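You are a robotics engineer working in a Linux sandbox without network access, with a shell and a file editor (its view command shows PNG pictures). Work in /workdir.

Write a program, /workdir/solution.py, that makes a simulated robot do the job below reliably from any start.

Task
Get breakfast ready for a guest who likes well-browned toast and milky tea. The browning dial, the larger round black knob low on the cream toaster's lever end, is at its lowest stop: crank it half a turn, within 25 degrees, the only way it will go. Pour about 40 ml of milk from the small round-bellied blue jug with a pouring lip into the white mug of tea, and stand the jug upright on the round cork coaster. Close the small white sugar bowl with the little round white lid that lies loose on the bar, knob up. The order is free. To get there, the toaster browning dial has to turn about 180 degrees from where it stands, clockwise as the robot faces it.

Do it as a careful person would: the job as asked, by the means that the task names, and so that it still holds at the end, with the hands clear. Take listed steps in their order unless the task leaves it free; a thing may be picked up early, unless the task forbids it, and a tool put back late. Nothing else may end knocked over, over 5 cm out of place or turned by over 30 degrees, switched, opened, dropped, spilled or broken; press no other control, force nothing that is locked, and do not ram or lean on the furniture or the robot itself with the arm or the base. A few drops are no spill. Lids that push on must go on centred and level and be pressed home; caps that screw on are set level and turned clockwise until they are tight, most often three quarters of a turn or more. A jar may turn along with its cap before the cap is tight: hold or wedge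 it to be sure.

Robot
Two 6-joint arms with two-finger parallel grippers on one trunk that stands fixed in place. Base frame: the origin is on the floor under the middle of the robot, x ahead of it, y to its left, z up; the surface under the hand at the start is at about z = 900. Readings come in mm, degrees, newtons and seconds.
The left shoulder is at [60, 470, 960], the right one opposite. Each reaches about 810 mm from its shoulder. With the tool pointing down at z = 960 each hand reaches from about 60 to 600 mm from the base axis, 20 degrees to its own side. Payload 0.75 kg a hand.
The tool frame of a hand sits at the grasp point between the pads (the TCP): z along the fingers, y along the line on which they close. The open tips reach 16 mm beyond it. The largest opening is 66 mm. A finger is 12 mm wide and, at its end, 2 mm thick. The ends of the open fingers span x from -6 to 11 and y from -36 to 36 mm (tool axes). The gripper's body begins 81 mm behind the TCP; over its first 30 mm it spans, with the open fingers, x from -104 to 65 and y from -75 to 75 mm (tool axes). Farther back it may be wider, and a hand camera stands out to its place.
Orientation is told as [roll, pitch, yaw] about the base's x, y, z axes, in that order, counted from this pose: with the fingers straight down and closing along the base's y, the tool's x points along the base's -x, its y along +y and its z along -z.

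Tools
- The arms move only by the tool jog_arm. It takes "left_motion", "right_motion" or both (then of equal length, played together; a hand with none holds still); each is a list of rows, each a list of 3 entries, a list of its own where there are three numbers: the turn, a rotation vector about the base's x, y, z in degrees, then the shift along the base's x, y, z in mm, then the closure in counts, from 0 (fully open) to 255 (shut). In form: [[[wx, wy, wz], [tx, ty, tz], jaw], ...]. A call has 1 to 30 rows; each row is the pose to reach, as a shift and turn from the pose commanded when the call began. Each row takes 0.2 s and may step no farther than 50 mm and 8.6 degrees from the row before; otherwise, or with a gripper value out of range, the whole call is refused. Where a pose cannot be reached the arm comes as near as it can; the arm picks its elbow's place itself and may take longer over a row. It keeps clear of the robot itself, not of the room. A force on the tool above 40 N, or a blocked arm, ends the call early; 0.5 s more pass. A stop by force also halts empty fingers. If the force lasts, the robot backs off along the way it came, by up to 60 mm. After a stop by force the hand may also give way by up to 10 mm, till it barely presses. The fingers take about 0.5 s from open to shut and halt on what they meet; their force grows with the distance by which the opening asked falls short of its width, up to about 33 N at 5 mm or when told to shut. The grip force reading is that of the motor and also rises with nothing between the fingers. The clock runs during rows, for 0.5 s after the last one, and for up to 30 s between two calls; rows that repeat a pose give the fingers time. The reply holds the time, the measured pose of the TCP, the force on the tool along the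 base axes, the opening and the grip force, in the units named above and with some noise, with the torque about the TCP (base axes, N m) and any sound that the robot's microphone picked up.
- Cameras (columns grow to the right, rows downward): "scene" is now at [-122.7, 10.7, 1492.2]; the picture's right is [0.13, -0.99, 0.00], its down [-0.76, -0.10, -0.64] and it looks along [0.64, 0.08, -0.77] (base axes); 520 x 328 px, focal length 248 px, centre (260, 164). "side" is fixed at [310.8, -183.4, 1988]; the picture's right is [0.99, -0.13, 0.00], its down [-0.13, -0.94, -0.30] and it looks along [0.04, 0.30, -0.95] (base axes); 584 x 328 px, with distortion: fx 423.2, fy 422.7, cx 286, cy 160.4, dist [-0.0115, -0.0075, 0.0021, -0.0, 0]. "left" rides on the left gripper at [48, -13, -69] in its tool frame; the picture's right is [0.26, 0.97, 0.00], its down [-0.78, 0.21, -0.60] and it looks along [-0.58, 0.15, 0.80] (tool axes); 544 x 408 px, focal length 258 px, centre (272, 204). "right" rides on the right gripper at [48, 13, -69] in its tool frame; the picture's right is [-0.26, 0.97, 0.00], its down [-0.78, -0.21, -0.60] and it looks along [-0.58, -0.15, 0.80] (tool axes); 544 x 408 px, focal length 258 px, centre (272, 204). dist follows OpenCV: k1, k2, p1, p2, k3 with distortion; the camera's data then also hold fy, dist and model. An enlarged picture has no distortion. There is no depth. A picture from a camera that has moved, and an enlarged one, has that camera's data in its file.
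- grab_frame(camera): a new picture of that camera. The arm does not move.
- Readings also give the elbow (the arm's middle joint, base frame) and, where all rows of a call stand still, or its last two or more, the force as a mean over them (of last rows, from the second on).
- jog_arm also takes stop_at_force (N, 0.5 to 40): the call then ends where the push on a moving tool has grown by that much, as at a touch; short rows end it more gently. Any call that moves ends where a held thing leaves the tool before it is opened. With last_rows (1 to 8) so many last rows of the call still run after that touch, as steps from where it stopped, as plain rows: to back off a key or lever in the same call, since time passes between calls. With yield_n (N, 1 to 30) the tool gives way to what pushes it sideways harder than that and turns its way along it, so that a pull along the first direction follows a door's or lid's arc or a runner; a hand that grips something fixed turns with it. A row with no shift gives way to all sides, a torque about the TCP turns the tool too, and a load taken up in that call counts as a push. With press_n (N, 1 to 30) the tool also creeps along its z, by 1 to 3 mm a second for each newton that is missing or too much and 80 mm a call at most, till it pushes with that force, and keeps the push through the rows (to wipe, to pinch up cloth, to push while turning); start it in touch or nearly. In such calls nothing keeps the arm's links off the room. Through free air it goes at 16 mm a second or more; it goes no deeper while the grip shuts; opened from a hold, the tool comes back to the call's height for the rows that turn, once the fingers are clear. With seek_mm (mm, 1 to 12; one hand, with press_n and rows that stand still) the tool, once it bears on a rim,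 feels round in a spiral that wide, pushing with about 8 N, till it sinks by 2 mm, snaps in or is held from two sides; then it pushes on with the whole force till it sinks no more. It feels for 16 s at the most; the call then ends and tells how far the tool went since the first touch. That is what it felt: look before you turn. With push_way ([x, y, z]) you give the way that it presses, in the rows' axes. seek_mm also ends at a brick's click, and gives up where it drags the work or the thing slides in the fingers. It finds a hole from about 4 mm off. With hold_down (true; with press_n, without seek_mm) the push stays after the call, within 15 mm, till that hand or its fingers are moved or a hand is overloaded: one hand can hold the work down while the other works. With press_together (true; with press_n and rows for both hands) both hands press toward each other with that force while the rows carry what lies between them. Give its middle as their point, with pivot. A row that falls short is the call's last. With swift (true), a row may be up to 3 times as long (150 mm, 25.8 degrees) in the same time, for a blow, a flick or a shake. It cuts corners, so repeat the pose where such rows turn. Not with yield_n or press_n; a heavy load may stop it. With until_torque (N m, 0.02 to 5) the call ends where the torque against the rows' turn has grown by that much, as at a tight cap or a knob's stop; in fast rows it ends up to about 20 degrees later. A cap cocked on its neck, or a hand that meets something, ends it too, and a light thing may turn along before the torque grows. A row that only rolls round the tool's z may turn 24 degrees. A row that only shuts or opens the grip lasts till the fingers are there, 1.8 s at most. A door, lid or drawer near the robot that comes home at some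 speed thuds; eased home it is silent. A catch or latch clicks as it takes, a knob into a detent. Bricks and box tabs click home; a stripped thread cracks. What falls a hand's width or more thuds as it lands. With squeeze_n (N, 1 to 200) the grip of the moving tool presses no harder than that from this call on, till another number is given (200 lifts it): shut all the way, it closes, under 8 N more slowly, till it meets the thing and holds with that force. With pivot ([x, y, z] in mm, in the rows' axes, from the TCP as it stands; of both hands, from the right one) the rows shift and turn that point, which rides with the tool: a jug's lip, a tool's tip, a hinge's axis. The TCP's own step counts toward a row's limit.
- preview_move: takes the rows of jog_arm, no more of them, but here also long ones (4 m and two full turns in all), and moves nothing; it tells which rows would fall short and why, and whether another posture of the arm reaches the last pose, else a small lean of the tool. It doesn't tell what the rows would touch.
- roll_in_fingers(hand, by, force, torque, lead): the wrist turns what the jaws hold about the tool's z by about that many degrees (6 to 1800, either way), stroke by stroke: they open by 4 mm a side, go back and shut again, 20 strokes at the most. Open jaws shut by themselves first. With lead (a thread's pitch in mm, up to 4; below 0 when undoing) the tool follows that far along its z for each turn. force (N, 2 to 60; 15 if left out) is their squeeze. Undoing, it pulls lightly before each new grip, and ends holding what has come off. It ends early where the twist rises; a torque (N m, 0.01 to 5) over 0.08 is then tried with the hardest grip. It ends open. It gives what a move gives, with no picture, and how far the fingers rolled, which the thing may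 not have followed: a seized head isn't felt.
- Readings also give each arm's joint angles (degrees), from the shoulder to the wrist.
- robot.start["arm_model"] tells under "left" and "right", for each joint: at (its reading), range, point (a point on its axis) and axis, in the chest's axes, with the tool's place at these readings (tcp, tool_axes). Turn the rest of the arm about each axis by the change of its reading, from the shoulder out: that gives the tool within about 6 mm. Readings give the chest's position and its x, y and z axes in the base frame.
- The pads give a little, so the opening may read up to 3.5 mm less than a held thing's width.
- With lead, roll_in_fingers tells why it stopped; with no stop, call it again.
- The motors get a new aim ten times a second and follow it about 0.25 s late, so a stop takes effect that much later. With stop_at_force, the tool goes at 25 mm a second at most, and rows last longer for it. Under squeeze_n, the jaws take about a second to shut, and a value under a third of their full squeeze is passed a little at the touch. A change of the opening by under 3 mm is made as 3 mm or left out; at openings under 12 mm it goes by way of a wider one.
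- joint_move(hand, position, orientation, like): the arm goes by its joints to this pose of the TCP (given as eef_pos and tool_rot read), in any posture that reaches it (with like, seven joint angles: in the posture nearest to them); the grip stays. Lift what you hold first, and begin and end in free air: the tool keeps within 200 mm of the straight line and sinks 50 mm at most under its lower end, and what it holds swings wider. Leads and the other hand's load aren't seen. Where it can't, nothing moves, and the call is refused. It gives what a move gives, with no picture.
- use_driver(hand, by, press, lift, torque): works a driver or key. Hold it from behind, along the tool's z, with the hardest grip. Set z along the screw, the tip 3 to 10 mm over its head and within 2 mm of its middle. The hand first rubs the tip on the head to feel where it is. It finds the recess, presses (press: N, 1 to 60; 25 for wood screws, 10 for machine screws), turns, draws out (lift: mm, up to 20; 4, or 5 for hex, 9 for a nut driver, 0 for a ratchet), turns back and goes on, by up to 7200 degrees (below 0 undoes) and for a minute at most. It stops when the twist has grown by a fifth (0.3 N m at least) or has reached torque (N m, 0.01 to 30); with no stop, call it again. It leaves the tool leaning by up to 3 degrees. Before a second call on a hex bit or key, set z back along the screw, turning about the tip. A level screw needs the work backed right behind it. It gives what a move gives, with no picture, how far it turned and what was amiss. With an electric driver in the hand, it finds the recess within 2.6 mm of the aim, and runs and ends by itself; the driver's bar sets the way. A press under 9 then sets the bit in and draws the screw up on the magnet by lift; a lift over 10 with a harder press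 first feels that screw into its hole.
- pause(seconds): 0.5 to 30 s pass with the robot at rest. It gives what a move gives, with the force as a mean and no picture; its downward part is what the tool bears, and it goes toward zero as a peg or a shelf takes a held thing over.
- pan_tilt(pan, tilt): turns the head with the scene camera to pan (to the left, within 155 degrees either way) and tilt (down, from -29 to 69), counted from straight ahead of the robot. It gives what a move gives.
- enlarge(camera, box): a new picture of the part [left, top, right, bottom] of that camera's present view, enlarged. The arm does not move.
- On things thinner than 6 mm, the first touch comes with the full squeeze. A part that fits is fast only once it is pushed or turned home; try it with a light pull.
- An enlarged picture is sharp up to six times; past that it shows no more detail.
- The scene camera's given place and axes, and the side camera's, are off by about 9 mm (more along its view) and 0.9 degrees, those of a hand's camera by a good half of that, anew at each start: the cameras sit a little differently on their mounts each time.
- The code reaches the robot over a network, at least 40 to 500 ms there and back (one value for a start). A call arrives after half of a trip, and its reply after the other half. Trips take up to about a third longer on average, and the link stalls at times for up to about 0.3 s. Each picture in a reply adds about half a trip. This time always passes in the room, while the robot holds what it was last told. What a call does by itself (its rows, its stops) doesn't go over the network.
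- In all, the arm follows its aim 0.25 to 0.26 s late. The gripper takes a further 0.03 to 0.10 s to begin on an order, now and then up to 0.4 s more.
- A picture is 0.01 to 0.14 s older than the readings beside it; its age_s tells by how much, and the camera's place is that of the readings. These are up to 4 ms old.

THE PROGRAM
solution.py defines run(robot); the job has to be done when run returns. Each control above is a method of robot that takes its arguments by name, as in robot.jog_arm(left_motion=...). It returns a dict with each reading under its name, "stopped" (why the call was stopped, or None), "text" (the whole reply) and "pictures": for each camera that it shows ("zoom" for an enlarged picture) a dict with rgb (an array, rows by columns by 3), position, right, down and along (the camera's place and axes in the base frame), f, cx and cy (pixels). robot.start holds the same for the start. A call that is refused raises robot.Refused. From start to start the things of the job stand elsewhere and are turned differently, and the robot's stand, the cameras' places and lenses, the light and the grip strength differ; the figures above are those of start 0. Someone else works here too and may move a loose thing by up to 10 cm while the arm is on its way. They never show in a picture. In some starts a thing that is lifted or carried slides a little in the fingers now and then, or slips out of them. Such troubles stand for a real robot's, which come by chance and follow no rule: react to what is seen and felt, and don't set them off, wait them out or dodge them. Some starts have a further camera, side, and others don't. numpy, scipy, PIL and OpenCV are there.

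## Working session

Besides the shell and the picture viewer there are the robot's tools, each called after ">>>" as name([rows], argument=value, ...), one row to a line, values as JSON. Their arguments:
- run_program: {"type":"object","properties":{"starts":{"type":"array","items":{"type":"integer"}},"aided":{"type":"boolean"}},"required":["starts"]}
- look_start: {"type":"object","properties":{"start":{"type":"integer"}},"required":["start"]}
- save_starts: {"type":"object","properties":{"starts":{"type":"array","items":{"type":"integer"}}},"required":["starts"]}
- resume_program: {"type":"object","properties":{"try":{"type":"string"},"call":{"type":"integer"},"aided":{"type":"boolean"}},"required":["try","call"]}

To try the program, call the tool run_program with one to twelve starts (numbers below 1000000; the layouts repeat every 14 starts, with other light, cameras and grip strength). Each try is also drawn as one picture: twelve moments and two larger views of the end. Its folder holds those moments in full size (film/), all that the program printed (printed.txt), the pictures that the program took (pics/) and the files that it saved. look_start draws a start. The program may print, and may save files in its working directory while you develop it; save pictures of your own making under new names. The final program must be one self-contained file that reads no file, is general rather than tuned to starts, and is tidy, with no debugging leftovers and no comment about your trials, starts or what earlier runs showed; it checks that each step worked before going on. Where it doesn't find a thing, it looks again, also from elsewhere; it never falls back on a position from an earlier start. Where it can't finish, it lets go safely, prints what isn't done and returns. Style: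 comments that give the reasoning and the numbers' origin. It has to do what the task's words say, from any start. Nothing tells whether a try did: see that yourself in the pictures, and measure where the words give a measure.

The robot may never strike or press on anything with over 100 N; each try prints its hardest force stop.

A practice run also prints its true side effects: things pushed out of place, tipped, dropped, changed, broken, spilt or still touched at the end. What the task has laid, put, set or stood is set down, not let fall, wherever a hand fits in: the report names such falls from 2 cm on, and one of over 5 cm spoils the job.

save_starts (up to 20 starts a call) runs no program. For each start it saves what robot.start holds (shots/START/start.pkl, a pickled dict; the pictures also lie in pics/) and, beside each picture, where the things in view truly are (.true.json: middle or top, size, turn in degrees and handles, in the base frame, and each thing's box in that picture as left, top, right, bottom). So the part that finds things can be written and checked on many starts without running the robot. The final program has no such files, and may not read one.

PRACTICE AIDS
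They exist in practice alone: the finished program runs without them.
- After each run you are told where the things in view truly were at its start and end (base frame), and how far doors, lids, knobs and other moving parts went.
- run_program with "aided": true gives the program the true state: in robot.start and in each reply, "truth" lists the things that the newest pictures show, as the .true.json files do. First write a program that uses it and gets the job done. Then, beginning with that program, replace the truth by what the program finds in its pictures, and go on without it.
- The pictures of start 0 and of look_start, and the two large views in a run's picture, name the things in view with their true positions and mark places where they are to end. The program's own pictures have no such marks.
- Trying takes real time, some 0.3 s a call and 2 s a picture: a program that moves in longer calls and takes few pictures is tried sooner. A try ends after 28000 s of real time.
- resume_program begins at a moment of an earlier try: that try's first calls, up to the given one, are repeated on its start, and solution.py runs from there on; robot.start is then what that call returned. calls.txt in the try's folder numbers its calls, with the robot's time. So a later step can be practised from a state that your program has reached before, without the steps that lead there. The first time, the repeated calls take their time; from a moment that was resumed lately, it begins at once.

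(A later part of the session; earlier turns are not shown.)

```bash
cd /workdir && cat src/d_arm.py src/e_things.py
```

```text
# -------------------------------------------------------------------- arms
# Lengths, the upper arm's bend and the ranges (less a few degrees) are those of
# robot.start["arm_model"], with the left arm's readings mirrored onto the right.

UPPER_ARM, FOREARM, HAND, BEND = 305.9, 300.0, 199.7, 11.23
LOWEST, HIGHEST = np.array([[-175, -104, 2, -175, -105, -175], [175, 70, 178, 175, 126, 175.0]])
STRETCH = UPPER_ARM + FOREARM - 6  # farther out the elbow is too straight to steer by
# The straighter the elbow, the more force the joints' friction reads as. With the jug held it is
# 28 N where the wrist is EASY_REACH from the shoulder, and the 40 N that stop a move at FULL_REACH.
EASY_REACH, FULL_REACH = 545, 582
DOWN = ry(180)  # the pose from which roll, pitch and yaw are counted
OPEN, AJAR, SHUT = 0, 100, 255  # jaw counts; ajar is 40 mm

# Spheres (x, y, z, radius) in the tool frame that cover the open hand: fingers,
# slide rail, the camera, the bracket opposite it, and the motors up to the wrist.
HAND_SPHERES = np.array(
    [(x, side * y, z, r) for side in (1, -1) for x, y, z, r in [
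        (4, 34, 12, 5), (2, 38, -2, 9), (0, 43, -20, 16), (3, 48, -46, 26), (-6, 50, -72, 20),
        (-6, 70, -95, 18), (-6, 35, -97, 22), (54, 14, -79, 15)]]
    + [(25, 0, -100, 25), (-45, 0, -112, 25), (-82, 0, -105, 30), (0, 0, -125, 38), (0, 0, -165, 36),
       (0, 0, -200, 38)], float)


def stride(steps):
    """The size of steps, where a degree counts as 6 mm: about the ratio of a row's two limits."""
    return np.maximum(norm(steps[:, :3], axis=1), 6 * norm(steps[:, 3:], axis=1))


class Arm:
    """One arm: its kinematics, its true pose as far as known, and its moves.

    The true pose is the read one plus an error that a Kalman filter learns from
    pictures. Its state: six joint offsets, a shift against the head camera's
    map, and a step that holds only near the posture of the last look.
    """

    LOCAL = np.array([3, 3, 3, 0.8, 0.8, 0.8])  # what joint offsets leave unexplained

    def __init__(self, robot, side):
        self.robot, self.side = robot, side
        self.outward = 1 if side == "left" else -1
        self.signs = np.array([-1, 1, 1, -1, 1, -1]) if side == "left" else np.ones(6)
        self.shoulder = shift(60, 470 * self.outward, 960)
        self.read(robot.start)
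        self.aim, self.jaw, self.stopped = self.q, OPEN, None
        self.held, self.grip = None, None  # the thing in the fingers and its pose in the tool frame
        self.mount = inv(self.reading) @ camera_pose(robot.start["pictures"][side])  # the camera's given place
        self.camera, self.camera_quality = self.mount, 0.55  # to beat: a fit to one finger alone gives 0.5
        # Sized to the "some millimetres and 2 to 6 degrees" that the readings are off.
        self.state, self.last_look = np.zeros(15), self.q
        self.cov = spread(1.3, 1.3, 1.6, 2.6, 2.2, 2.6, 16, 12, 2, *self.LOCAL)

    # Kinematics

    def frames(self, q):
        """Each joint's frame, and last the tool's."""
        q = np.moveaxis(q, -1, 0)
        waist = self.shoulder @ rz(q[0])
        elbow = waist @ ry(q[1] + BEND) @ shift(0, 0, UPPER_ARM) @ ry(q[2] - BEND)
        forearm = elbow @ shift(0, 0, FOREARM) @ rz(q[3])
        wrist = forearm @ ry(q[4])
        return waist, waist, elbow, forearm, wrist, wrist, wrist @ rz(q[5]) @ shift(0, 0, HAND)

    def forward(self, q):
        return self.frames(q)[-1]

    def wrist(self, pose):
        """The wrist's centre as seen from the shoulder."""
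        return apply(pose, [0, 0, -HAND]) - origin(self.shoulder)

    def inverse(self, pose, bent):
        """Joint angles with the wrist bent down (1) or up (-1); out of reach, the nearest."""
        wrist = self.wrist(pose)
        span = np.clip(norm(wrist, axis=-1), 50, STRETCH)
        slope = np.degrees(np.arctan2(norm(wrist[..., :2], axis=-1), wrist[..., 2]))
        above, below = (np.degrees(np.arccos((a * a + span ** 2 - b * b) / (2 * a * span)))
                        for a, b in ((UPPER_ARM, FOREARM), (FOREARM, UPPER_ARM)))
        rest = ry(-slope - below) @ rz(-bearing(wrist)) @ pose
        return np.stack([bearing(wrist), slope - above - BEND, above + below + BEND, bearing(bent * rest[..., :2, 2]),
                         bent * lean(rest), bearing(bent * rest[..., 2, :2] * [-1, 1])], -1)

    def effect(self, q):
        """How the filter's state moves the tool at these joint angles."""
        *joints, tool = self.frames(q)
        columns = []
        for frame, axis in zip(joints, (2, 1, 1, 2, 1, 2)):
            axis = frame[..., :3, axis]
            columns.append(np.concatenate([np.radians(np.cross(axis, origin(tool) - origin(frame))), axis], -1))
        same = np.broadcast_to(np.eye(6), q.shape[:-1] + (6, 6))
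        return np.concatenate([np.stack(columns, -1), same[..., :3], same * self.nearness(q)[..., None, None]], -1)

    def nearness(self, q):
        apart = step_between(self.forward(self.last_look), self.forward(q)) / np.repeat([200, 50], 3)
        return np.exp(-np.sum(apart ** 2, -1))

    def true(self, q):
        return nudge(self.forward(q), self.effect(q) @ self.state)

    def solve(self, pose, bent=None):
        """The joint readings at which the tool truly has that pose."""
        bent = bent or self.bent
        q = self.inverse(pose, bent)
        for _ in range(2):
            q = self.inverse(nudge(pose, -self.effect(q) @ self.state), bent)
        return q

    def slack(self, q):
        """Room to the nearest limit: degrees to a joint's end or a straight wrist, or 2.5 mm of reach each."""
        reach = FULL_REACH - norm(self.wrist(self.forward(q)), axis=-1)
        return np.min([np.minimum(q - LOWEST, HIGHEST - q).min(-1), abs(q[..., 4]) - 8, reach / 2.5], 0)

    def raised(self, pose, rise):
        """The pose lifted by that much; far out it is also drawn in, so that rising never strains the reach."""
        wrist, rise = self.wrist(pose) - self.state[6:9], max(rise, 0)
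        span = max(EASY_REACH, norm(wrist) - 0.3 * rise)
        most = np.sqrt(max(span ** 2 - (wrist[2] + rise) ** 2, 1))
        return shift(*(wrist[:2] * min(0, most / norm(wrist[:2]) - 1)), rise) @ pose

    def sweep(self, start, end, count=40):
        """Poses from start to end on an arc about the shoulder; an upright load stays upright."""
        ends, rests = [], []
        for pose in (start, end):
            wrist, azimuth = self.wrist(pose), bearing(pose[:3, 2])
            ends.append([bearing(wrist), norm(wrist[:2]), wrist[2], wrap(azimuth - bearing(wrist))])
            rests.append(rz(-azimuth) @ shift(*-origin(pose)) @ pose)
        swing, out, up, aside = np.linspace(*ends, count).T
        return self.shoulder @ rz(swing) @ shift(out, 0, up) @ rz(aside) @ straight(*rests, count) @ shift(0, 0, HAND)

    def spheres(self, q, grip=None, load=()):
        """Centres and radii of spheres that cover hand, forearm and a load."""
        pose, elbow = self.true(q), origin(self.frames(q)[2])[..., None, :]
        hand = apply(pose, HAND_SPHERES[:, :3])
        centres = [hand, elbow + (hand[..., -1:, :] - elbow) * np.linspace(0, 0.85, 6)[:, None]]
        radii = [HAND_SPHERES[:, 3], np.full(6, 38)]
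        if len(load):
            centres.append(apply(pose @ grip, load[:, :3]))
            radii.append(load[:, 3])
        return np.concatenate(centres, -2), np.concatenate(radii)

    # Readings and pictures

    def read(self, reply):
        self.reading = shift(*reply[self.side + "_eef_pos"])
        self.reading[:3, :3] = Rotation.from_euler("xyz", reply[self.side + "_tool_rot"], degrees=True).as_matrix()
        self.reading = self.reading @ DOWN
        self.bent = 1 if reply[self.side + "_joint angles"][5] >= 0 else -1
        self.q = self.inverse(self.reading, self.bent)  # finer than the joint readings, which are rounded
        self.width = reply[self.side + "_width"]

    @property
    def pose(self):
        return self.true(self.q)

    def calibrate(self):
        """Finds the camera's place on the hand from where the open fingers show."""
        picture = Picture(self.robot.grab_frame(camera=self.side)["pictures"][self.side], self.mount)
        fingers, cov = finger_edges(self.width), spread(7, 7, 7, 0.35, 0.35, 0.35)
        offsets = grid(*[around_zero(reach, 1.3) for reach in (22, 18, 26)])  # four times the usual error
        for i in peaks(offsets, rate(picture, fingers, np.eye(4), offsets, 1.3), 6, 4):
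            fit = Fit(picture, fingers, shift(*offsets[i]), np.eye(4), cov, (3, 2, 1.5, 1, 1, 0.7, 0.7))
            if fit.quality > self.camera_quality:
                self.camera, self.camera_quality = inv(fit.pose) @ self.mount, fit.quality

    def picture(self):
        return self.placed(self.robot.grab_frame(camera=self.side)["pictures"][self.side])

    def placed(self, data):
        self.reading = camera_pose(data) @ inv(self.mount)  # the arm may have crept since its last reply
        self.q = self.inverse(self.reading, self.bent)
        self.refresh()
        picture = Picture(data, self.pose @ self.camera)
        picture.hide(self.pose, finger_parts(self.width))
        return picture

    def refresh(self):
        """Before a look: the local error has faded as the arm left the place where it was measured."""
        keep = np.r_[np.ones(9), np.full(6, self.nearness(self.q))]
        self.state, self.last_look = keep * self.state, self.q
        self.cov = keep[:, None] * self.cov * keep + np.diag((1 - keep ** 2) * np.r_[np.zeros(9), self.LOCAL ** 2])

    def learn(self, fit, effect, cov):
        """Kalman update from a fit whose prior had covariance cov and depends so on the state."""
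        gain = self.cov @ effect.T @ inv(cov)
        self.state = self.state + gain @ fit.step
        self.cov = self.cov - gain @ (cov - fit.cov) @ gain.T

    # Moves

    def call(self, command, aim, **arguments):
        try:
            reply = getattr(self.robot, command)(**arguments)
        except self.robot.Refused as refusal:
            raise Trouble(f"a move of the {self.side} arm was refused: {refusal}") from refusal
        self.read(reply)
        self.stopped = reply["stopped"]
        self.aim = self.q if self.stopped else aim
        if self.stopped:
            raise Trouble(f"the {self.side} arm was stopped: {self.stopped}")

    def jump(self, q):
        """Goes by the joints, for long ways with an empty hand."""
        pose = self.forward(q)
        angles = Rotation.from_matrix((pose @ DOWN)[:3, :3]).as_euler("xyz", degrees=True)
        self.call("joint_move", q, hand=self.side, position=origin(pose).tolist(), orientation=angles.tolist(),
                  like=np.insert(q * self.signs, 2, 0).tolist())

    def send(self, aims):
        """One row for each aim, or more where a row's limits of 50 mm and 8.6 degrees ask for it."""
        ends = np.vstack([self.aim, aims])
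        steps = step_between(self.forward(ends[:-1]), self.forward(ends[1:]))
        aims = np.vstack([np.linspace(start, end, int(size / 42) + 2)[1:]
                          for start, end, size in zip(ends, ends[1:], stride(steps))])
        for first in range(0, len(aims), 30):
            batch = aims[first:first + 30]
            steps = step_between(self.forward(self.aim), self.forward(batch))
            rows = [[step[3:].tolist(), step[:3].tolist(), int(self.jaw)] for step in steps]
            self.call("jog_arm", batch[-1], **{self.side + "_motion": rows})

    def trailing(self, q):
        """The least and most by which friction leaves each joint's reading beyond its aim.

        Measured in slow moves to and fro; the shoulder trails the more, the
        farther out it has to lift the hand and the heavier the load is.
        """
        out = norm((apply(self.forward(q), [0, 0, -120]) - origin(self.shoulder))[:2])
        sag = 0.003 * out * (self.held.mass if self.held else 0)
        return (np.array([-0.2, -0.3 + 0.001 * out + sag, -0.15, -0.25, -0.15, -0.2]),
                np.array([0.2, -0.45 + 0.0063 * out + sag, 0.8, 0.25, 0.4, 0.2]))

    def follow(self, path, pace=15.0):
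        """Leads the readings along a path of joint angles at about `pace` mm a row.

        Far out, friction alone can stop the arm in free air. There, and only
        there, it goes on more slowly after a stop.
        """
        path = np.atleast_2d(path)
        for tries_left in (2, 1, 0):
            try:
                return self.lead(path, pace)
            except Trouble:
                far_out = norm(self.wrist(self.reading)) > EASY_REACH + 15
                if not (tries_left and far_out and "force" in (self.stopped or "")):
                    raise
                path, pace = path[min(norm(path - self.q, axis=1).argmin() + 1, len(path) - 1):], pace / 2

    def lead(self, path, pace):
        if self.stopped:  # rows count from the aim, which is unknown after a stop: set a new one
            self.jump(self.q - np.mean(self.trailing(self.q), 0))
        path = np.vstack([self.q, path])
        poses = self.forward(path)
        length = np.cumsum(np.r_[0, stride(step_between(poses[:-1], poses[1:])) + 1e-6])
        count = int(length[-1] / pace) + (3 if length[-1] > pace else 1)
        speed = np.minimum(np.minimum(np.arange(count), np.arange(count)[::-1]) + 1, 3)  # eases in and out
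        places = np.cumsum(speed) / speed.sum() * length[-1]
        path = np.transpose([np.interp(places, length, joint) for joint in path.T])
        lag, last, aims = self.q - self.aim, self.q, []
        least, most = self.trailing(self.q)
        under, over = np.minimum(lag - least, 0), np.maximum(lag - most, 0)  # a load adds its own share
        for q in path:
            # A joint that turns back has to be led across its whole band of friction.
            least, most = self.trailing(q)
            lag = np.clip(lag - 6 * (q - last), least + under, most + over)
            aims.append(np.clip(q - lag, LOWEST, HIGHEST))
            last = q
        self.send(aims)

    def glide(self, pose, pace=15.0):
        """Moves the tool in a straight line."""
        self.follow(self.solve(straight(self.pose, pose, 12)[1:]), pace)

    def settle(self, pose, point=(0, 0, 0), within=1.0):
        """Brings a point that rides on the tool to where it belongs at that pose.

        The big joints stick and slip by 2 to 3 mm at the hand, so the rest is
        made up with the wrist alone, for under a degree of lean.
        """
        for _ in range(5):
            wrist = apply(self.pose, [0, 0, -HAND])
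            have, want = apply(self.pose, point) - wrist, apply(pose, point) - wrist
            spin = np.degrees(np.cross(unit(have), unit(want)))
            if norm(self.wrist(self.pose) - self.wrist(pose)) > 3.5 * within:
                self.follow(self.solve(pose))
            elif np.radians(norm(spin)) * norm(have) > within:
                turned = nudge(self.reading @ shift(0, 0, -HAND), np.r_[0, 0, 0, spin]) @ shift(0, 0, HAND)
                self.follow(self.inverse(turned, self.bent))
            else:
                break

    def touch_down(self, pose):
        """Lowers the load to that tool pose, and on until something holds the tool up.

        The arm gives about 1 mm per newton, so this presses only lightly.
        """
        for depth in (5, 10, 15, 20):
            self.glide(shift(0, 0, -depth) @ pose, 4)
            if self.pose[2, 3] > pose[2, 3] - depth + 3:
                break
        self.send([self.q - np.clip(self.q - self.aim, *self.trailing(self.q))])  # stops pressing

    def set_jaw(self, jaw):
        self.jaw = jaw
        self.send([self.aim] * 3)

    def back_off(self):
        """Back and up at 38 degrees, which clears handles, rims and the toaster's lever."""
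        x, y, z = -70 * pointing(bearing(self.pose[:3, 2]), 38)[:3, 2]
        self.glide(self.raised(shift(x, y, 0) @ self.pose, z), 10)


# --------------------------------------------------- things and finding them

class Thing:
    """One thing of the job, and where it was last seen.

    blueness: the range of its second tone. Blue glaze gives 0.7 to 1.5, white
    china and the toaster about 0, cork -0.7; the colour cast adds up to 0.3.
    blocks: upright rounded boxes that cover it, as centre x, y, half sizes x, y,
    corner radius and height. spheres: cover it while it is carried. mass: about, in kg.
    forms: the shapes by which it is found; they lack handle and lip, to match however it is turned.
    """

    def __init__(self, name, shape, blueness, blocks, spheres=(), mass=0, forms=None):
        self.name, self.shape, self.blueness, self.mass = name, shape, blueness, mass
        self.blocks, self.spheres = np.array(blocks, float), np.array(spheres, float)
        self.forms = forms or [shape]
        self.pose, self.seen = None, False
        self.doubt = np.array([3, 3, 0.5, 0.3, 0.3, 0.7 if shape in self.forms else 2])  # of its pose on the map

    def has_colour(self, picture, pose):
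        points, _, _ = picture.outline(self.forms[0], pose)
        pixels, _ = picture.project(points)
        body = cv2.fillConvexPoly(np.zeros_like(picture.hidden), cv2.convexHull(np.int32(pixels)), 1) > picture.hidden
        return body.any() and self.blueness[0] < np.median(picture.tones[body, 1]) < self.blueness[1]

    def identify(self, picture, pose, cov, least):
        """The fit near that pose, with form and heading found afresh; None under the least quality."""
        fits = [locate(picture, form, pose, cov) for form in self.forms]
        if self.shape not in self.forms and fits[0].quality > 0.3:
            body, angles = fits[0].pose, np.arange(0, 360, 2.5)
            scores = np.array([evidence(picture, self.shape, body @ rz(a)) for a in angles])
            cov = cov + spread(0, 0, 0, 0, 0, 8)
            fits = [Fit(picture, self.shape, body @ rz(a), pose @ rz(a), cov, (3, 2, 1.5, 1, 1))
                    for a in angles[peaks(angles[:, None], scores, 4, 15)]]
        fit = max(fits, key=lambda f: evidence(picture, f.shape, f.pose))
        return fit if fit.quality > least and fit.seen > 0.3 and self.has_colour(picture, fit.pose) else None

    def candidates(self, picture, height, count=3):
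        """The likeliest places in a wide picture, over all of the bar that the arms reach."""
        places, scores = [], []
        offsets = grid(around_zero(72, 4), around_zero(72, 4), [0])
        # The outline hardly changes within a cell of 144 mm.
        for x, y in grid(np.arange(280, 720, 144), around_zero(580, 144)):
            cell = shift(x, y, height)
            places.append(origin(cell) + offsets)
            scores.append(rate(picture, self.forms[0], cell, offsets, 3))
        places, scores = np.vstack(places), np.concatenate(scores)
        poses = [shift(*places[i]) for i in peaks(places, scores, 2 * count, 35) if scores[i] > 0.1]
        return [pose for pose in poses if self.has_colour(picture, pose)][:count]


def job_things():
    white, ring = (-0.5, 0.5), [(x, y) for x in (-18, 18) for y in (-18, 18)]
    return [
        Thing("mug", MUG, white, [(0, 0, 0, 0, 39, 95), (55, 0, 13, 0, 8, 85)], forms=[Turned(MUG_PROFILE, WHITE)]),
        Thing("jug", JUG, (0.4, 3), [(0, 0, 0, 0, 38, 100), (55, 0, 14, 0, 7, 92)], forms=[Turned(JUG_PROFILE, BLUE)],
              spheres=[(0, 0, 37, 37), (0, 0, 72, 29), (52, 0, 66, 24), (-30, 0, 92, 9)]
              + [(0.8 * x, 0.8 * y, 10, 10) for x, y in ring], mass=0.3),
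        Thing("sugar bowl", BOWL, white, [(0, 0, 0, 0, 45, 65)], forms=[BOWL, CLOSED_BOWL]),
        # The toaster is 170 wide, 270 long and 190 high; its lever stands out 27 at the top.
        Thing("toaster", PANEL, (-0.6, 0.5), [(135, 30, 105, 55, 30, 195), (-12, 30, 10, 12, 5, 172)]),
        Thing("lid", LID, white, [(0, 0, 0, 0, 39, 18), (0, 0, 0, 0, 10, 36)],
              spheres=[(1.1 * x, 1.1 * y, 11, 11) for x, y in ring], mass=0.05),
        Thing("coaster", COASTER, (-2, -0.15), [(0, 0, 0, 0, 50, 6)])]


class Camera:
    """Wide and close views through one of the robot's cameras."""

    def __init__(self, robot, name, place, lean):
        """place makes a Picture of a picture's data; lean is the degrees by which its axes may be off."""
        self.robot, self.name, self.place, self.lean = robot, name, place, lean
        self.data = robot.grab_frame(camera=name)["pictures"][name]
        self.whole = place(self.data)

    def doubt(self, pose, aside, turned):
        """Covariance of a thing's pose in these pictures, given how far it may be shifted and turned.

        Along the line of sight, the camera's own error and the blur of the
        edges, which changes a thing's size by up to 2 %, add about 16 mm.
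        """
        ray = np.r_[unit(origin(pose) - self.whole.eye), 0, 0, 0]
        return spread(aside, aside, aside / 2, self.lean, self.lean, turned) + 16 ** 2 * np.outer(ray, ray)

    def enlarged(self, centre, zoom):
        half = self.whole.size / zoom / 2
        centre = np.clip(centre, half, self.whole.size - half)
        box = [int(round(v)) for v in (*(centre - half), *(centre + half))]
        return self.robot.enlarge(camera=self.name, box=box)["pictures"]["zoom"]

    def close_up(self, point, radius=80):
        centre, depth = self.whole.project(point)
        zoom = np.clip(self.whole.size[1] * depth / (2 * radius * self.whole.f), 1, 6)  # 6: sharp up to there
        return self.place(self.enlarged(centre, zoom))

    @cached_property
    def wide(self):
        """The whole view, with the band that shows the bar pieced together from enlargements."""
        if self.whole.eye[2] < COUNTER + 450:  # from this near, the plain view is fine enough
            return self.whole
        zoom = 2.5
        size = np.int32(self.whole.size * zoom)
        data = {**self.data, **{key: self.data[key] * zoom for key in ("f", "cx", "cy")}}
        data["rgb"] = cv2.resize(self.whole.rgb, tuple(size), interpolation=cv2.INTER_CUBIC)
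        row = self.whole.project([450, 0, COUNTER + 40])[0][1]
        for share in (0.2, 0.5, 0.8):
            tile = self.enlarged(np.array([share * self.whole.size[0], row]), zoom)
            k = data["f"] / tile["f"]
            warp = np.array([[k, 0, data["cx"] - k * tile["cx"]], [0, k, data["cy"] - k * tile["cy"]]])
            cv2.warpAffine(np.asarray(tile["rgb"]), warp, tuple(size), data["rgb"], cv2.INTER_LINEAR,
                           cv2.BORDER_TRANSPARENT)
        return self.place(data)
```

```bash
cd /workdir && cat src/f_bar.py
```

```text
# ------------------------------------------------ the bar: map and ways across

def apart(one, other):
    return norm((origin(one) - origin(other))[..., :2], axis=-1)


def grounded(pose, eye, height):
    """A fit is least sure along the line of sight: slides it along that line to a known height."""
    ray = origin(pose) - eye
    return standing(shift(*(ray * (height - pose[2, 3]) / ray[2])) @ pose, height)


class Bar:
    """Keeps the map of the things, and takes the hands safely from place to place."""

    GAZES = [{"pan": 0, "tilt": 42}, {"pan": 20, "tilt": 38}, {"pan": -20, "tilt": 46}]  # the first shows all of the bar
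    LIFT = 20  # of a load over the bar: the coaster's height, and twice what the arm may be off in height

    def __init__(self, robot):
        self.robot = robot
        self.arms = [Arm(robot, "left"), Arm(robot, "right")]
        self.things = job_things()
        self.mug, self.jug, self.bowl, self.toaster, self.lid, self.coaster = self.things
        self.taken_from, self.taken_at = None, None  # where the held thing stood, and where on it the TCP lay
        self.repeats = 0  # how often the latest trouble has come back

    def begin(self):
        for arm in self.arms:
            arm.calibrate()
            self.park(arm)
            if arm.camera_quality < 0.85:  # the fingers now have another background
                arm.calibrate()
        self.robot.pan_tilt(**self.GAZES[0])
        self.update()

    def choose(self, plans):
        """Of (cost, plan) pairs, the cheapest plan; while the same trouble keeps coming back, the next ones in turn."""
        return plans and sorted(plans, key=lambda pair: pair[0])[self.repeats % len(plans)][1]

    # Looking with the head

    def head_picture(self, data):
        picture = Picture(data, camera_pose(data))
        corners = grid(*[(-0.8, 0.8)] * 3)
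        for arm in self.arms:
            centres, radii = arm.spheres(arm.q)
            rest = (6, 7, *range(14, len(radii)))  # the fingers' own shape is finer than their spheres
            picture.hide(np.eye(4), [centres[i] + radii[i] * corners for i in rest])
            picture.hide(arm.pose, finger_parts(arm.width))
            if arm.held:
                arm.held.pose = arm.pose @ arm.grip
        return picture

    def head(self):
        return Camera(self.robot, "scene", self.head_picture, 0.9)

    def screen(self, picture, thing, pose):
        """Masks the things that are held or stand between this one and the camera, and the jug on the coaster."""
        for other in (self.mug, self.jug, self.bowl, self.lid):
            if other is not thing and other.pose is not None:
                nearer = apart(other.pose, picture.pose) < apart(pose, picture.pose) - 30
                on_top = thing is self.coaster and apart(other.pose, pose) < 60
                if nearer or on_top or any(arm.held is other for arm in self.arms):
                    picture.hide(other.pose, other.shape.parts)
        return picture

    def close_up(self, camera, thing, pose):
        return self.screen(camera.close_up(apply(pose, thing.shape.middle)), thing, pose)

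    def inspect(self, camera, thing, pose, least):
        """The thing's fit in a close-up of that place, or None."""
        return thing.identify(self.close_up(camera, thing, pose), pose, camera.doubt(pose, 7, 1.5), least)

    def search(self, camera, thing):
        """A thing in plain view has a quality of 0.65 or more; grain, shadows and unlike things give under 0.4."""
        fits = []
        for pose in thing.candidates(camera.wide, COUNTER):
            fits += filter(None, [self.inspect(camera, thing, pose, 0.55)])
            if fits and fits[-1].quality > 0.75:  # other things' outlines match far less
                break
        return max(fits, key=Fit.merit, default=None)

    def find(self, thing, camera):
        """Looks where the thing was, then all over the bar; tells whether it was seen."""
        if thing is self.lid and (self.bowl.shape is CLOSED_BOWL or self.lid_on_bowl()):
            # Lying askew, the lid matches neither form of the bowl; it is still there unless it lies elsewhere.
            fit = self.bowl.shape is BOWL and self.search(camera, thing)
            if not fit or apart(grounded(fit.pose, camera.whole.eye, COUNTER + SEAT), self.bowl.pose) < 35:
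                thing.pose, thing.seen = self.seat(), self.bowl.seen
                return thing.seen
        else:
            fit = thing.pose is not None and self.inspect(camera, thing, standing(thing.pose, thing.pose[2, 3]), 0.45)
            fit = fit or self.search(camera, thing)
        thing.seen = bool(fit)
        if fit:
            on_coaster = thing is self.jug and self.coaster.pose is not None and apart(fit.pose, self.coaster.pose) < 45
            thing.shape = fit.shape
            thing.pose = grounded(fit.pose, camera.whole.eye, COUNTER + COASTER.height * on_coaster)
        return thing.seen

    def lid_on_bowl(self):
        return self.lid.pose is not None and self.lid.pose[2, 3] > COUNTER + SEAT / 2

    def seat(self):
        """The lid's pose on the bowl."""
        return shift(*apply(self.bowl.pose, [0, 0, SEAT]))

    def update(self):
        """Someone may have moved any of the things."""
        camera = self.head()
        for thing in self.things:
            self.find(thing, camera)

    def other_views(self):
        for gaze in self.GAZES[1:]:
            self.robot.pan_tilt(**gaze)
            yield self.head()
        for arm in self.arms:  # from above, nothing hides behind another thing
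            self.travel(arm, shift(320, 240 * arm.outward, 1150) @ pointing(-25 * arm.outward, 90))
            yield Camera(self.robot, arm.side, arm.placed, 3)
            self.park(arm)

    def need(self, *things):
        """Looks from elsewhere for those of these things that the last look has missed."""
        if not all(thing.seen for thing in things):
            with suppress(Trouble):
                for camera in self.other_views():
                    if all([thing.seen or self.find(thing, camera) for thing in things]):
                        break
            self.robot.pan_tilt(**self.GAZES[0])
            for arm in self.arms:
                self.park(arm)
        for thing in things:
            if not thing.seen:
                raise Blocked(f"the {thing.name} is not to be seen")

    # Looking with a hand

    def sight(self, arm, thing, least):
        """Fits the thing in the hand's picture; corrects the arm's error and the thing's place.

        Returns the picture, placed so that it agrees with the map, or None if
        too little of the thing shows, or its fit is under the least quality.
        """
        picture = self.screen(arm.picture(), thing, thing.pose)
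        effect = -lever(origin(thing.pose) - origin(arm.pose)) @ arm.effect(arm.q)
        cov = effect @ arm.cov @ effect.T + spread(*thing.doubt)
        fit = locate(picture, thing.shape, thing.pose, cov)
        if fit.quality < least or fit.seen < 0.05 or fit.surprise > 6:
            return None
        relative = inv(arm.pose) @ fit.pose
        arm.learn(fit, effect, cov)
        # What the arm's error doesn't explain is the thing's own; but what stands flat stays so.
        seen = arm.pose @ relative
        thing.pose = seen if lean(thing.pose) > 1 else standing(seen, thing.pose[2, 3])
        thing.pose[:2, 3] += (apply(seen, thing.shape.middle) - apply(thing.pose, thing.shape.middle))[:2]
        picture.pose = thing.pose @ inv(fit.pose) @ picture.pose
        return picture

    def expect(self, arm, thing, least=0.45):
        picture = self.sight(arm, thing, least)
        if not picture:
            raise Moved(thing)
        return picture

    def check_grip(self, arm):
        """Measures how the held thing sits in the fingers now."""
        fit = in_fingers(arm.picture(), arm.held.shape, arm.pose, arm.grip)
        if fit.quality < 0.55 or arm.width < 10:
            raise Trouble(f"the {arm.held.name} is not in the fingers as it was")
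        arm.held.pose, arm.grip = fit.pose, inv(arm.pose) @ fit.pose
        if apply(arm.grip, self.taken_at)[2] > 7:  # the fingers reach 14 mm past the jug's middle
            raise Trouble(f"the {arm.held.name} has slid toward the fingers' ends")

    def watch_load(self, arm, camera):
        """Corrects the arm's error by where the head sees the thing in its fingers."""
        arm.refresh()
        expected = arm.pose @ arm.grip
        effect = lever(origin(expected) - origin(arm.pose)) @ arm.effect(arm.q)
        cov = effect @ arm.cov @ effect.T + camera.doubt(expected, 1.5, 1)
        fit = locate(self.close_up(camera, arm.held, expected), arm.held.shape, expected, cov)
        if fit.quality > 0.5 and fit.seen > 0.25 and fit.surprise < 5:
            arm.learn(fit, effect, cov)

    def confirm(self, camera, thing):
        """The head's close-up of a thing that a hand may partly hide; None if too little shows."""
        picture = self.close_up(camera, thing, thing.pose)
        fit = locate(picture, thing.shape, thing.pose, camera.doubt(thing.pose, 5, 3))
        if fit.seen < 0.25:
            return None
        if fit.quality < 0.33:  # the arm's shadow alone brings it down to 0.45
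            raise Moved(thing)
        thing.pose = grounded(fit.pose, picture.eye, thing.pose[2, 3])
        picture.pose = thing.pose @ inv(fit.pose) @ picture.pose
        return picture

    # Keeping clear

    def clearance(self, arm, q, grip=None, load=None, ignore=()):
        """The least distance of hand, forearm and load from the things on the bar; loads pass over the coaster."""
        centres, radii = arm.spheres(q, grip, load.spheres if load else ())
        ignore = [*ignore, load, self.coaster] if load else ignore
        hand = len(HAND_SPHERES)
        least = (centres[..., :hand, 2] - radii[:hand] - COUNTER).min(-1)
        known = [thing for thing in self.things if thing.pose is not None]
        blocks = [(thing.pose, block) for thing in known if thing not in ignore for block in thing.blocks]
        # Behind the job's things stand kettle, teapot and the like: stay out, or 260 mm above.
        back = max([thing.pose[0, 3] for thing in known] + [450]) + 115
        blocks.append((shift(back, 0, COUNTER), (500, 0, 500, 1500, 0, 260)))
        for pose, (x, y, half_x, half_y, corner, height) in blocks:
            local = (centres - origin(pose)) @ pose[:3, :3]
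            aside = norm(np.maximum(abs(local[..., :2] - (x, y)) - (half_x, half_y), 0), axis=-1) - corner
            above = local[..., 2] - height
            distance = np.where((aside > 0) & (above > 0), np.hypot(aside, above), np.maximum(aside, above))
            least = np.minimum(least, (distance - radii).min(-1))
        return least

    def travel(self, arm, goal, bent=1):
        """Goes up, across and down to that tool pose, no higher than it takes to keep clear."""
        start, routes = arm.pose, []
        for height in (0, *range(1025, 1280, 25)):
            first, last = (arm.raised(end, height - end[2, 3]) for end in (start, goal))
            up, down = arm.solve(straight(start, first, 12)), arm.solve(straight(last, goal, 12), bent)
            across = arm.solve(arm.sweep(first, last)) if arm.held else np.linspace(up[-1], down[0], 40)
            path = np.vstack([up, across, down])
            clear = self.clearance(arm, path, arm.grip, arm.held)
            # Only next to its ends may the way be as narrow as they are.
            tool = origin(arm.forward(path))
            wanted = np.minimum.reduce([np.full(len(path), 30)] + [
                clear[end] - 3 + 0.1 * norm(tool - tool[end], axis=1) for end in (0, -1)])
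            if abs(np.diff(path, axis=0)).max() < 45:  # no joint has to swing round through its end
                routes.append((min(0, (clear - wanted).min()), -height, up, across, down))
                if routes[-1][0] == 0:
                    break
        shortfall, _, up, across, down = max(routes, key=lambda route: route[:2], default=(-99,) * 5)
        if shortfall < -15:
            raise Trouble(f"there is no clear way for the {arm.side} arm")
        if arm.held:
            arm.follow(np.vstack([up, across, down]))
        else:
            arm.follow(up, 30)
            arm.jump(down[0])
            arm.follow(down, 25)

    def carry(self, arm, goal):
        """Travels with the load just over the bar for the longest free stretch, so that it can't fall far."""
        ends = [shift(0, 0, COUNTER + self.LIFT - (end @ arm.grip)[2, 3]) @ end for end in (arm.pose, goal)]
        low = arm.sweep(*ends)
        q = arm.solve(low)
        free = (self.clearance(arm, q, arm.grip, arm.held) > 30) & (arm.slack(q) > 0)
        stretches = np.split(low, np.flatnonzero(np.diff(free)) + 1)[0 if free[0] else 1::2]
        stretch = max(stretches, key=len, default=low[:1])
        if apart(stretch[0] @ arm.grip, stretch[-1] @ arm.grip) > 50:
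            for pose in (stretch[0], stretch[-1]):
                if stride(step_between(arm.pose, pose[None])) > 10:
                    self.travel(arm, pose)
        self.travel(arm, goal)

    def park(self, arm):
        """High up and out to the side, where the arm hides nothing from the head."""
        rest = shift(290, 520 * arm.outward, 1215) @ pointing(10 * arm.outward, 70)
        if norm(origin(arm.pose) - origin(rest)) < 60:
            return
        if any(thing.pose is not None for thing in self.things):
            self.travel(arm, rest)
        else:
            arm.jump(arm.solve(rest, 1))

    # Taking and leaving

    def take(self, arm, thing, tool, way, widths):
        """Grips the thing at the tool pose that `tool()` gives, coming along `way`, and lifts it."""
        def short(distance):
            return shift(*(-distance * unit(way))) @ tool()

        # The first look is from far enough for the arm's whole error.
        self.travel(arm, arm.raised(short(105), 15))
        for distance in (45, 0):
            self.expect(arm, thing)
            arm.glide(short(distance), 12)
            arm.settle(short(distance))
        self.expect(arm, thing)
        arm.settle(tool())
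        if norm(origin(arm.pose) - origin(tool())) > 5:
            raise Trouble(f"the hand doesn't get to the {thing.name}")
        arm.set_jaw(SHUT)
        if not widths[0] < arm.width < widths[1]:
            raise Trouble(f"the fingers closed to {arm.width} mm, which doesn't fit the {thing.name}")
        arm.held, arm.grip = thing, inv(arm.pose) @ thing.pose
        self.taken_from, self.taken_at = thing.pose, origin(inv(arm.grip))
        self.check_grip(arm)
        arm.glide(arm.raised(arm.pose, self.LIFT), 8)
        self.check_grip(arm)

    def leave(self, arm, place):
        """Lowers the held thing from just above that pose, and lets go."""
        if (arm.pose @ arm.grip)[2, 3] > place[2, 3] + 8:
            arm.settle(shift(0, 0, 12) @ place @ inv(arm.grip), origin(arm.grip))
        arm.touch_down(place @ inv(arm.grip))
        arm.held.pose, arm.held = place, None
        self.withdraw(arm)

    def withdraw(self, arm):
        if arm.jaw == SHUT:
            arm.set_jaw(AJAR if arm.width < 30 else OPEN)
        if self.clearance(arm, arm.q) < 60:
            arm.back_off()
        if arm.jaw != OPEN:
            arm.set_jaw(OPEN)
        self.park(arm)

    def let_go(self):
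        """After trouble: what is still held goes back to where it stood, and the hands go clear."""
        for arm in self.arms:
            for _ in range(3):  # the way back may meet trouble of its own
                with suppress(Trouble):
                    if arm.held and arm.width < 10:
                        arm.held.pose, arm.held = standing(arm.pose @ arm.grip, COUNTER), None
                    if arm.held:
                        with suppress(Trouble):
                            self.check_grip(arm)
                        if norm(origin(arm.pose @ arm.grip) - origin(self.taken_from)) > 35:
                            self.carry(arm, shift(0, 0, self.LIFT) @ self.taken_from @ inv(arm.grip))
                        self.leave(arm, self.taken_from)
                    else:
                        self.withdraw(arm)
                    break
```

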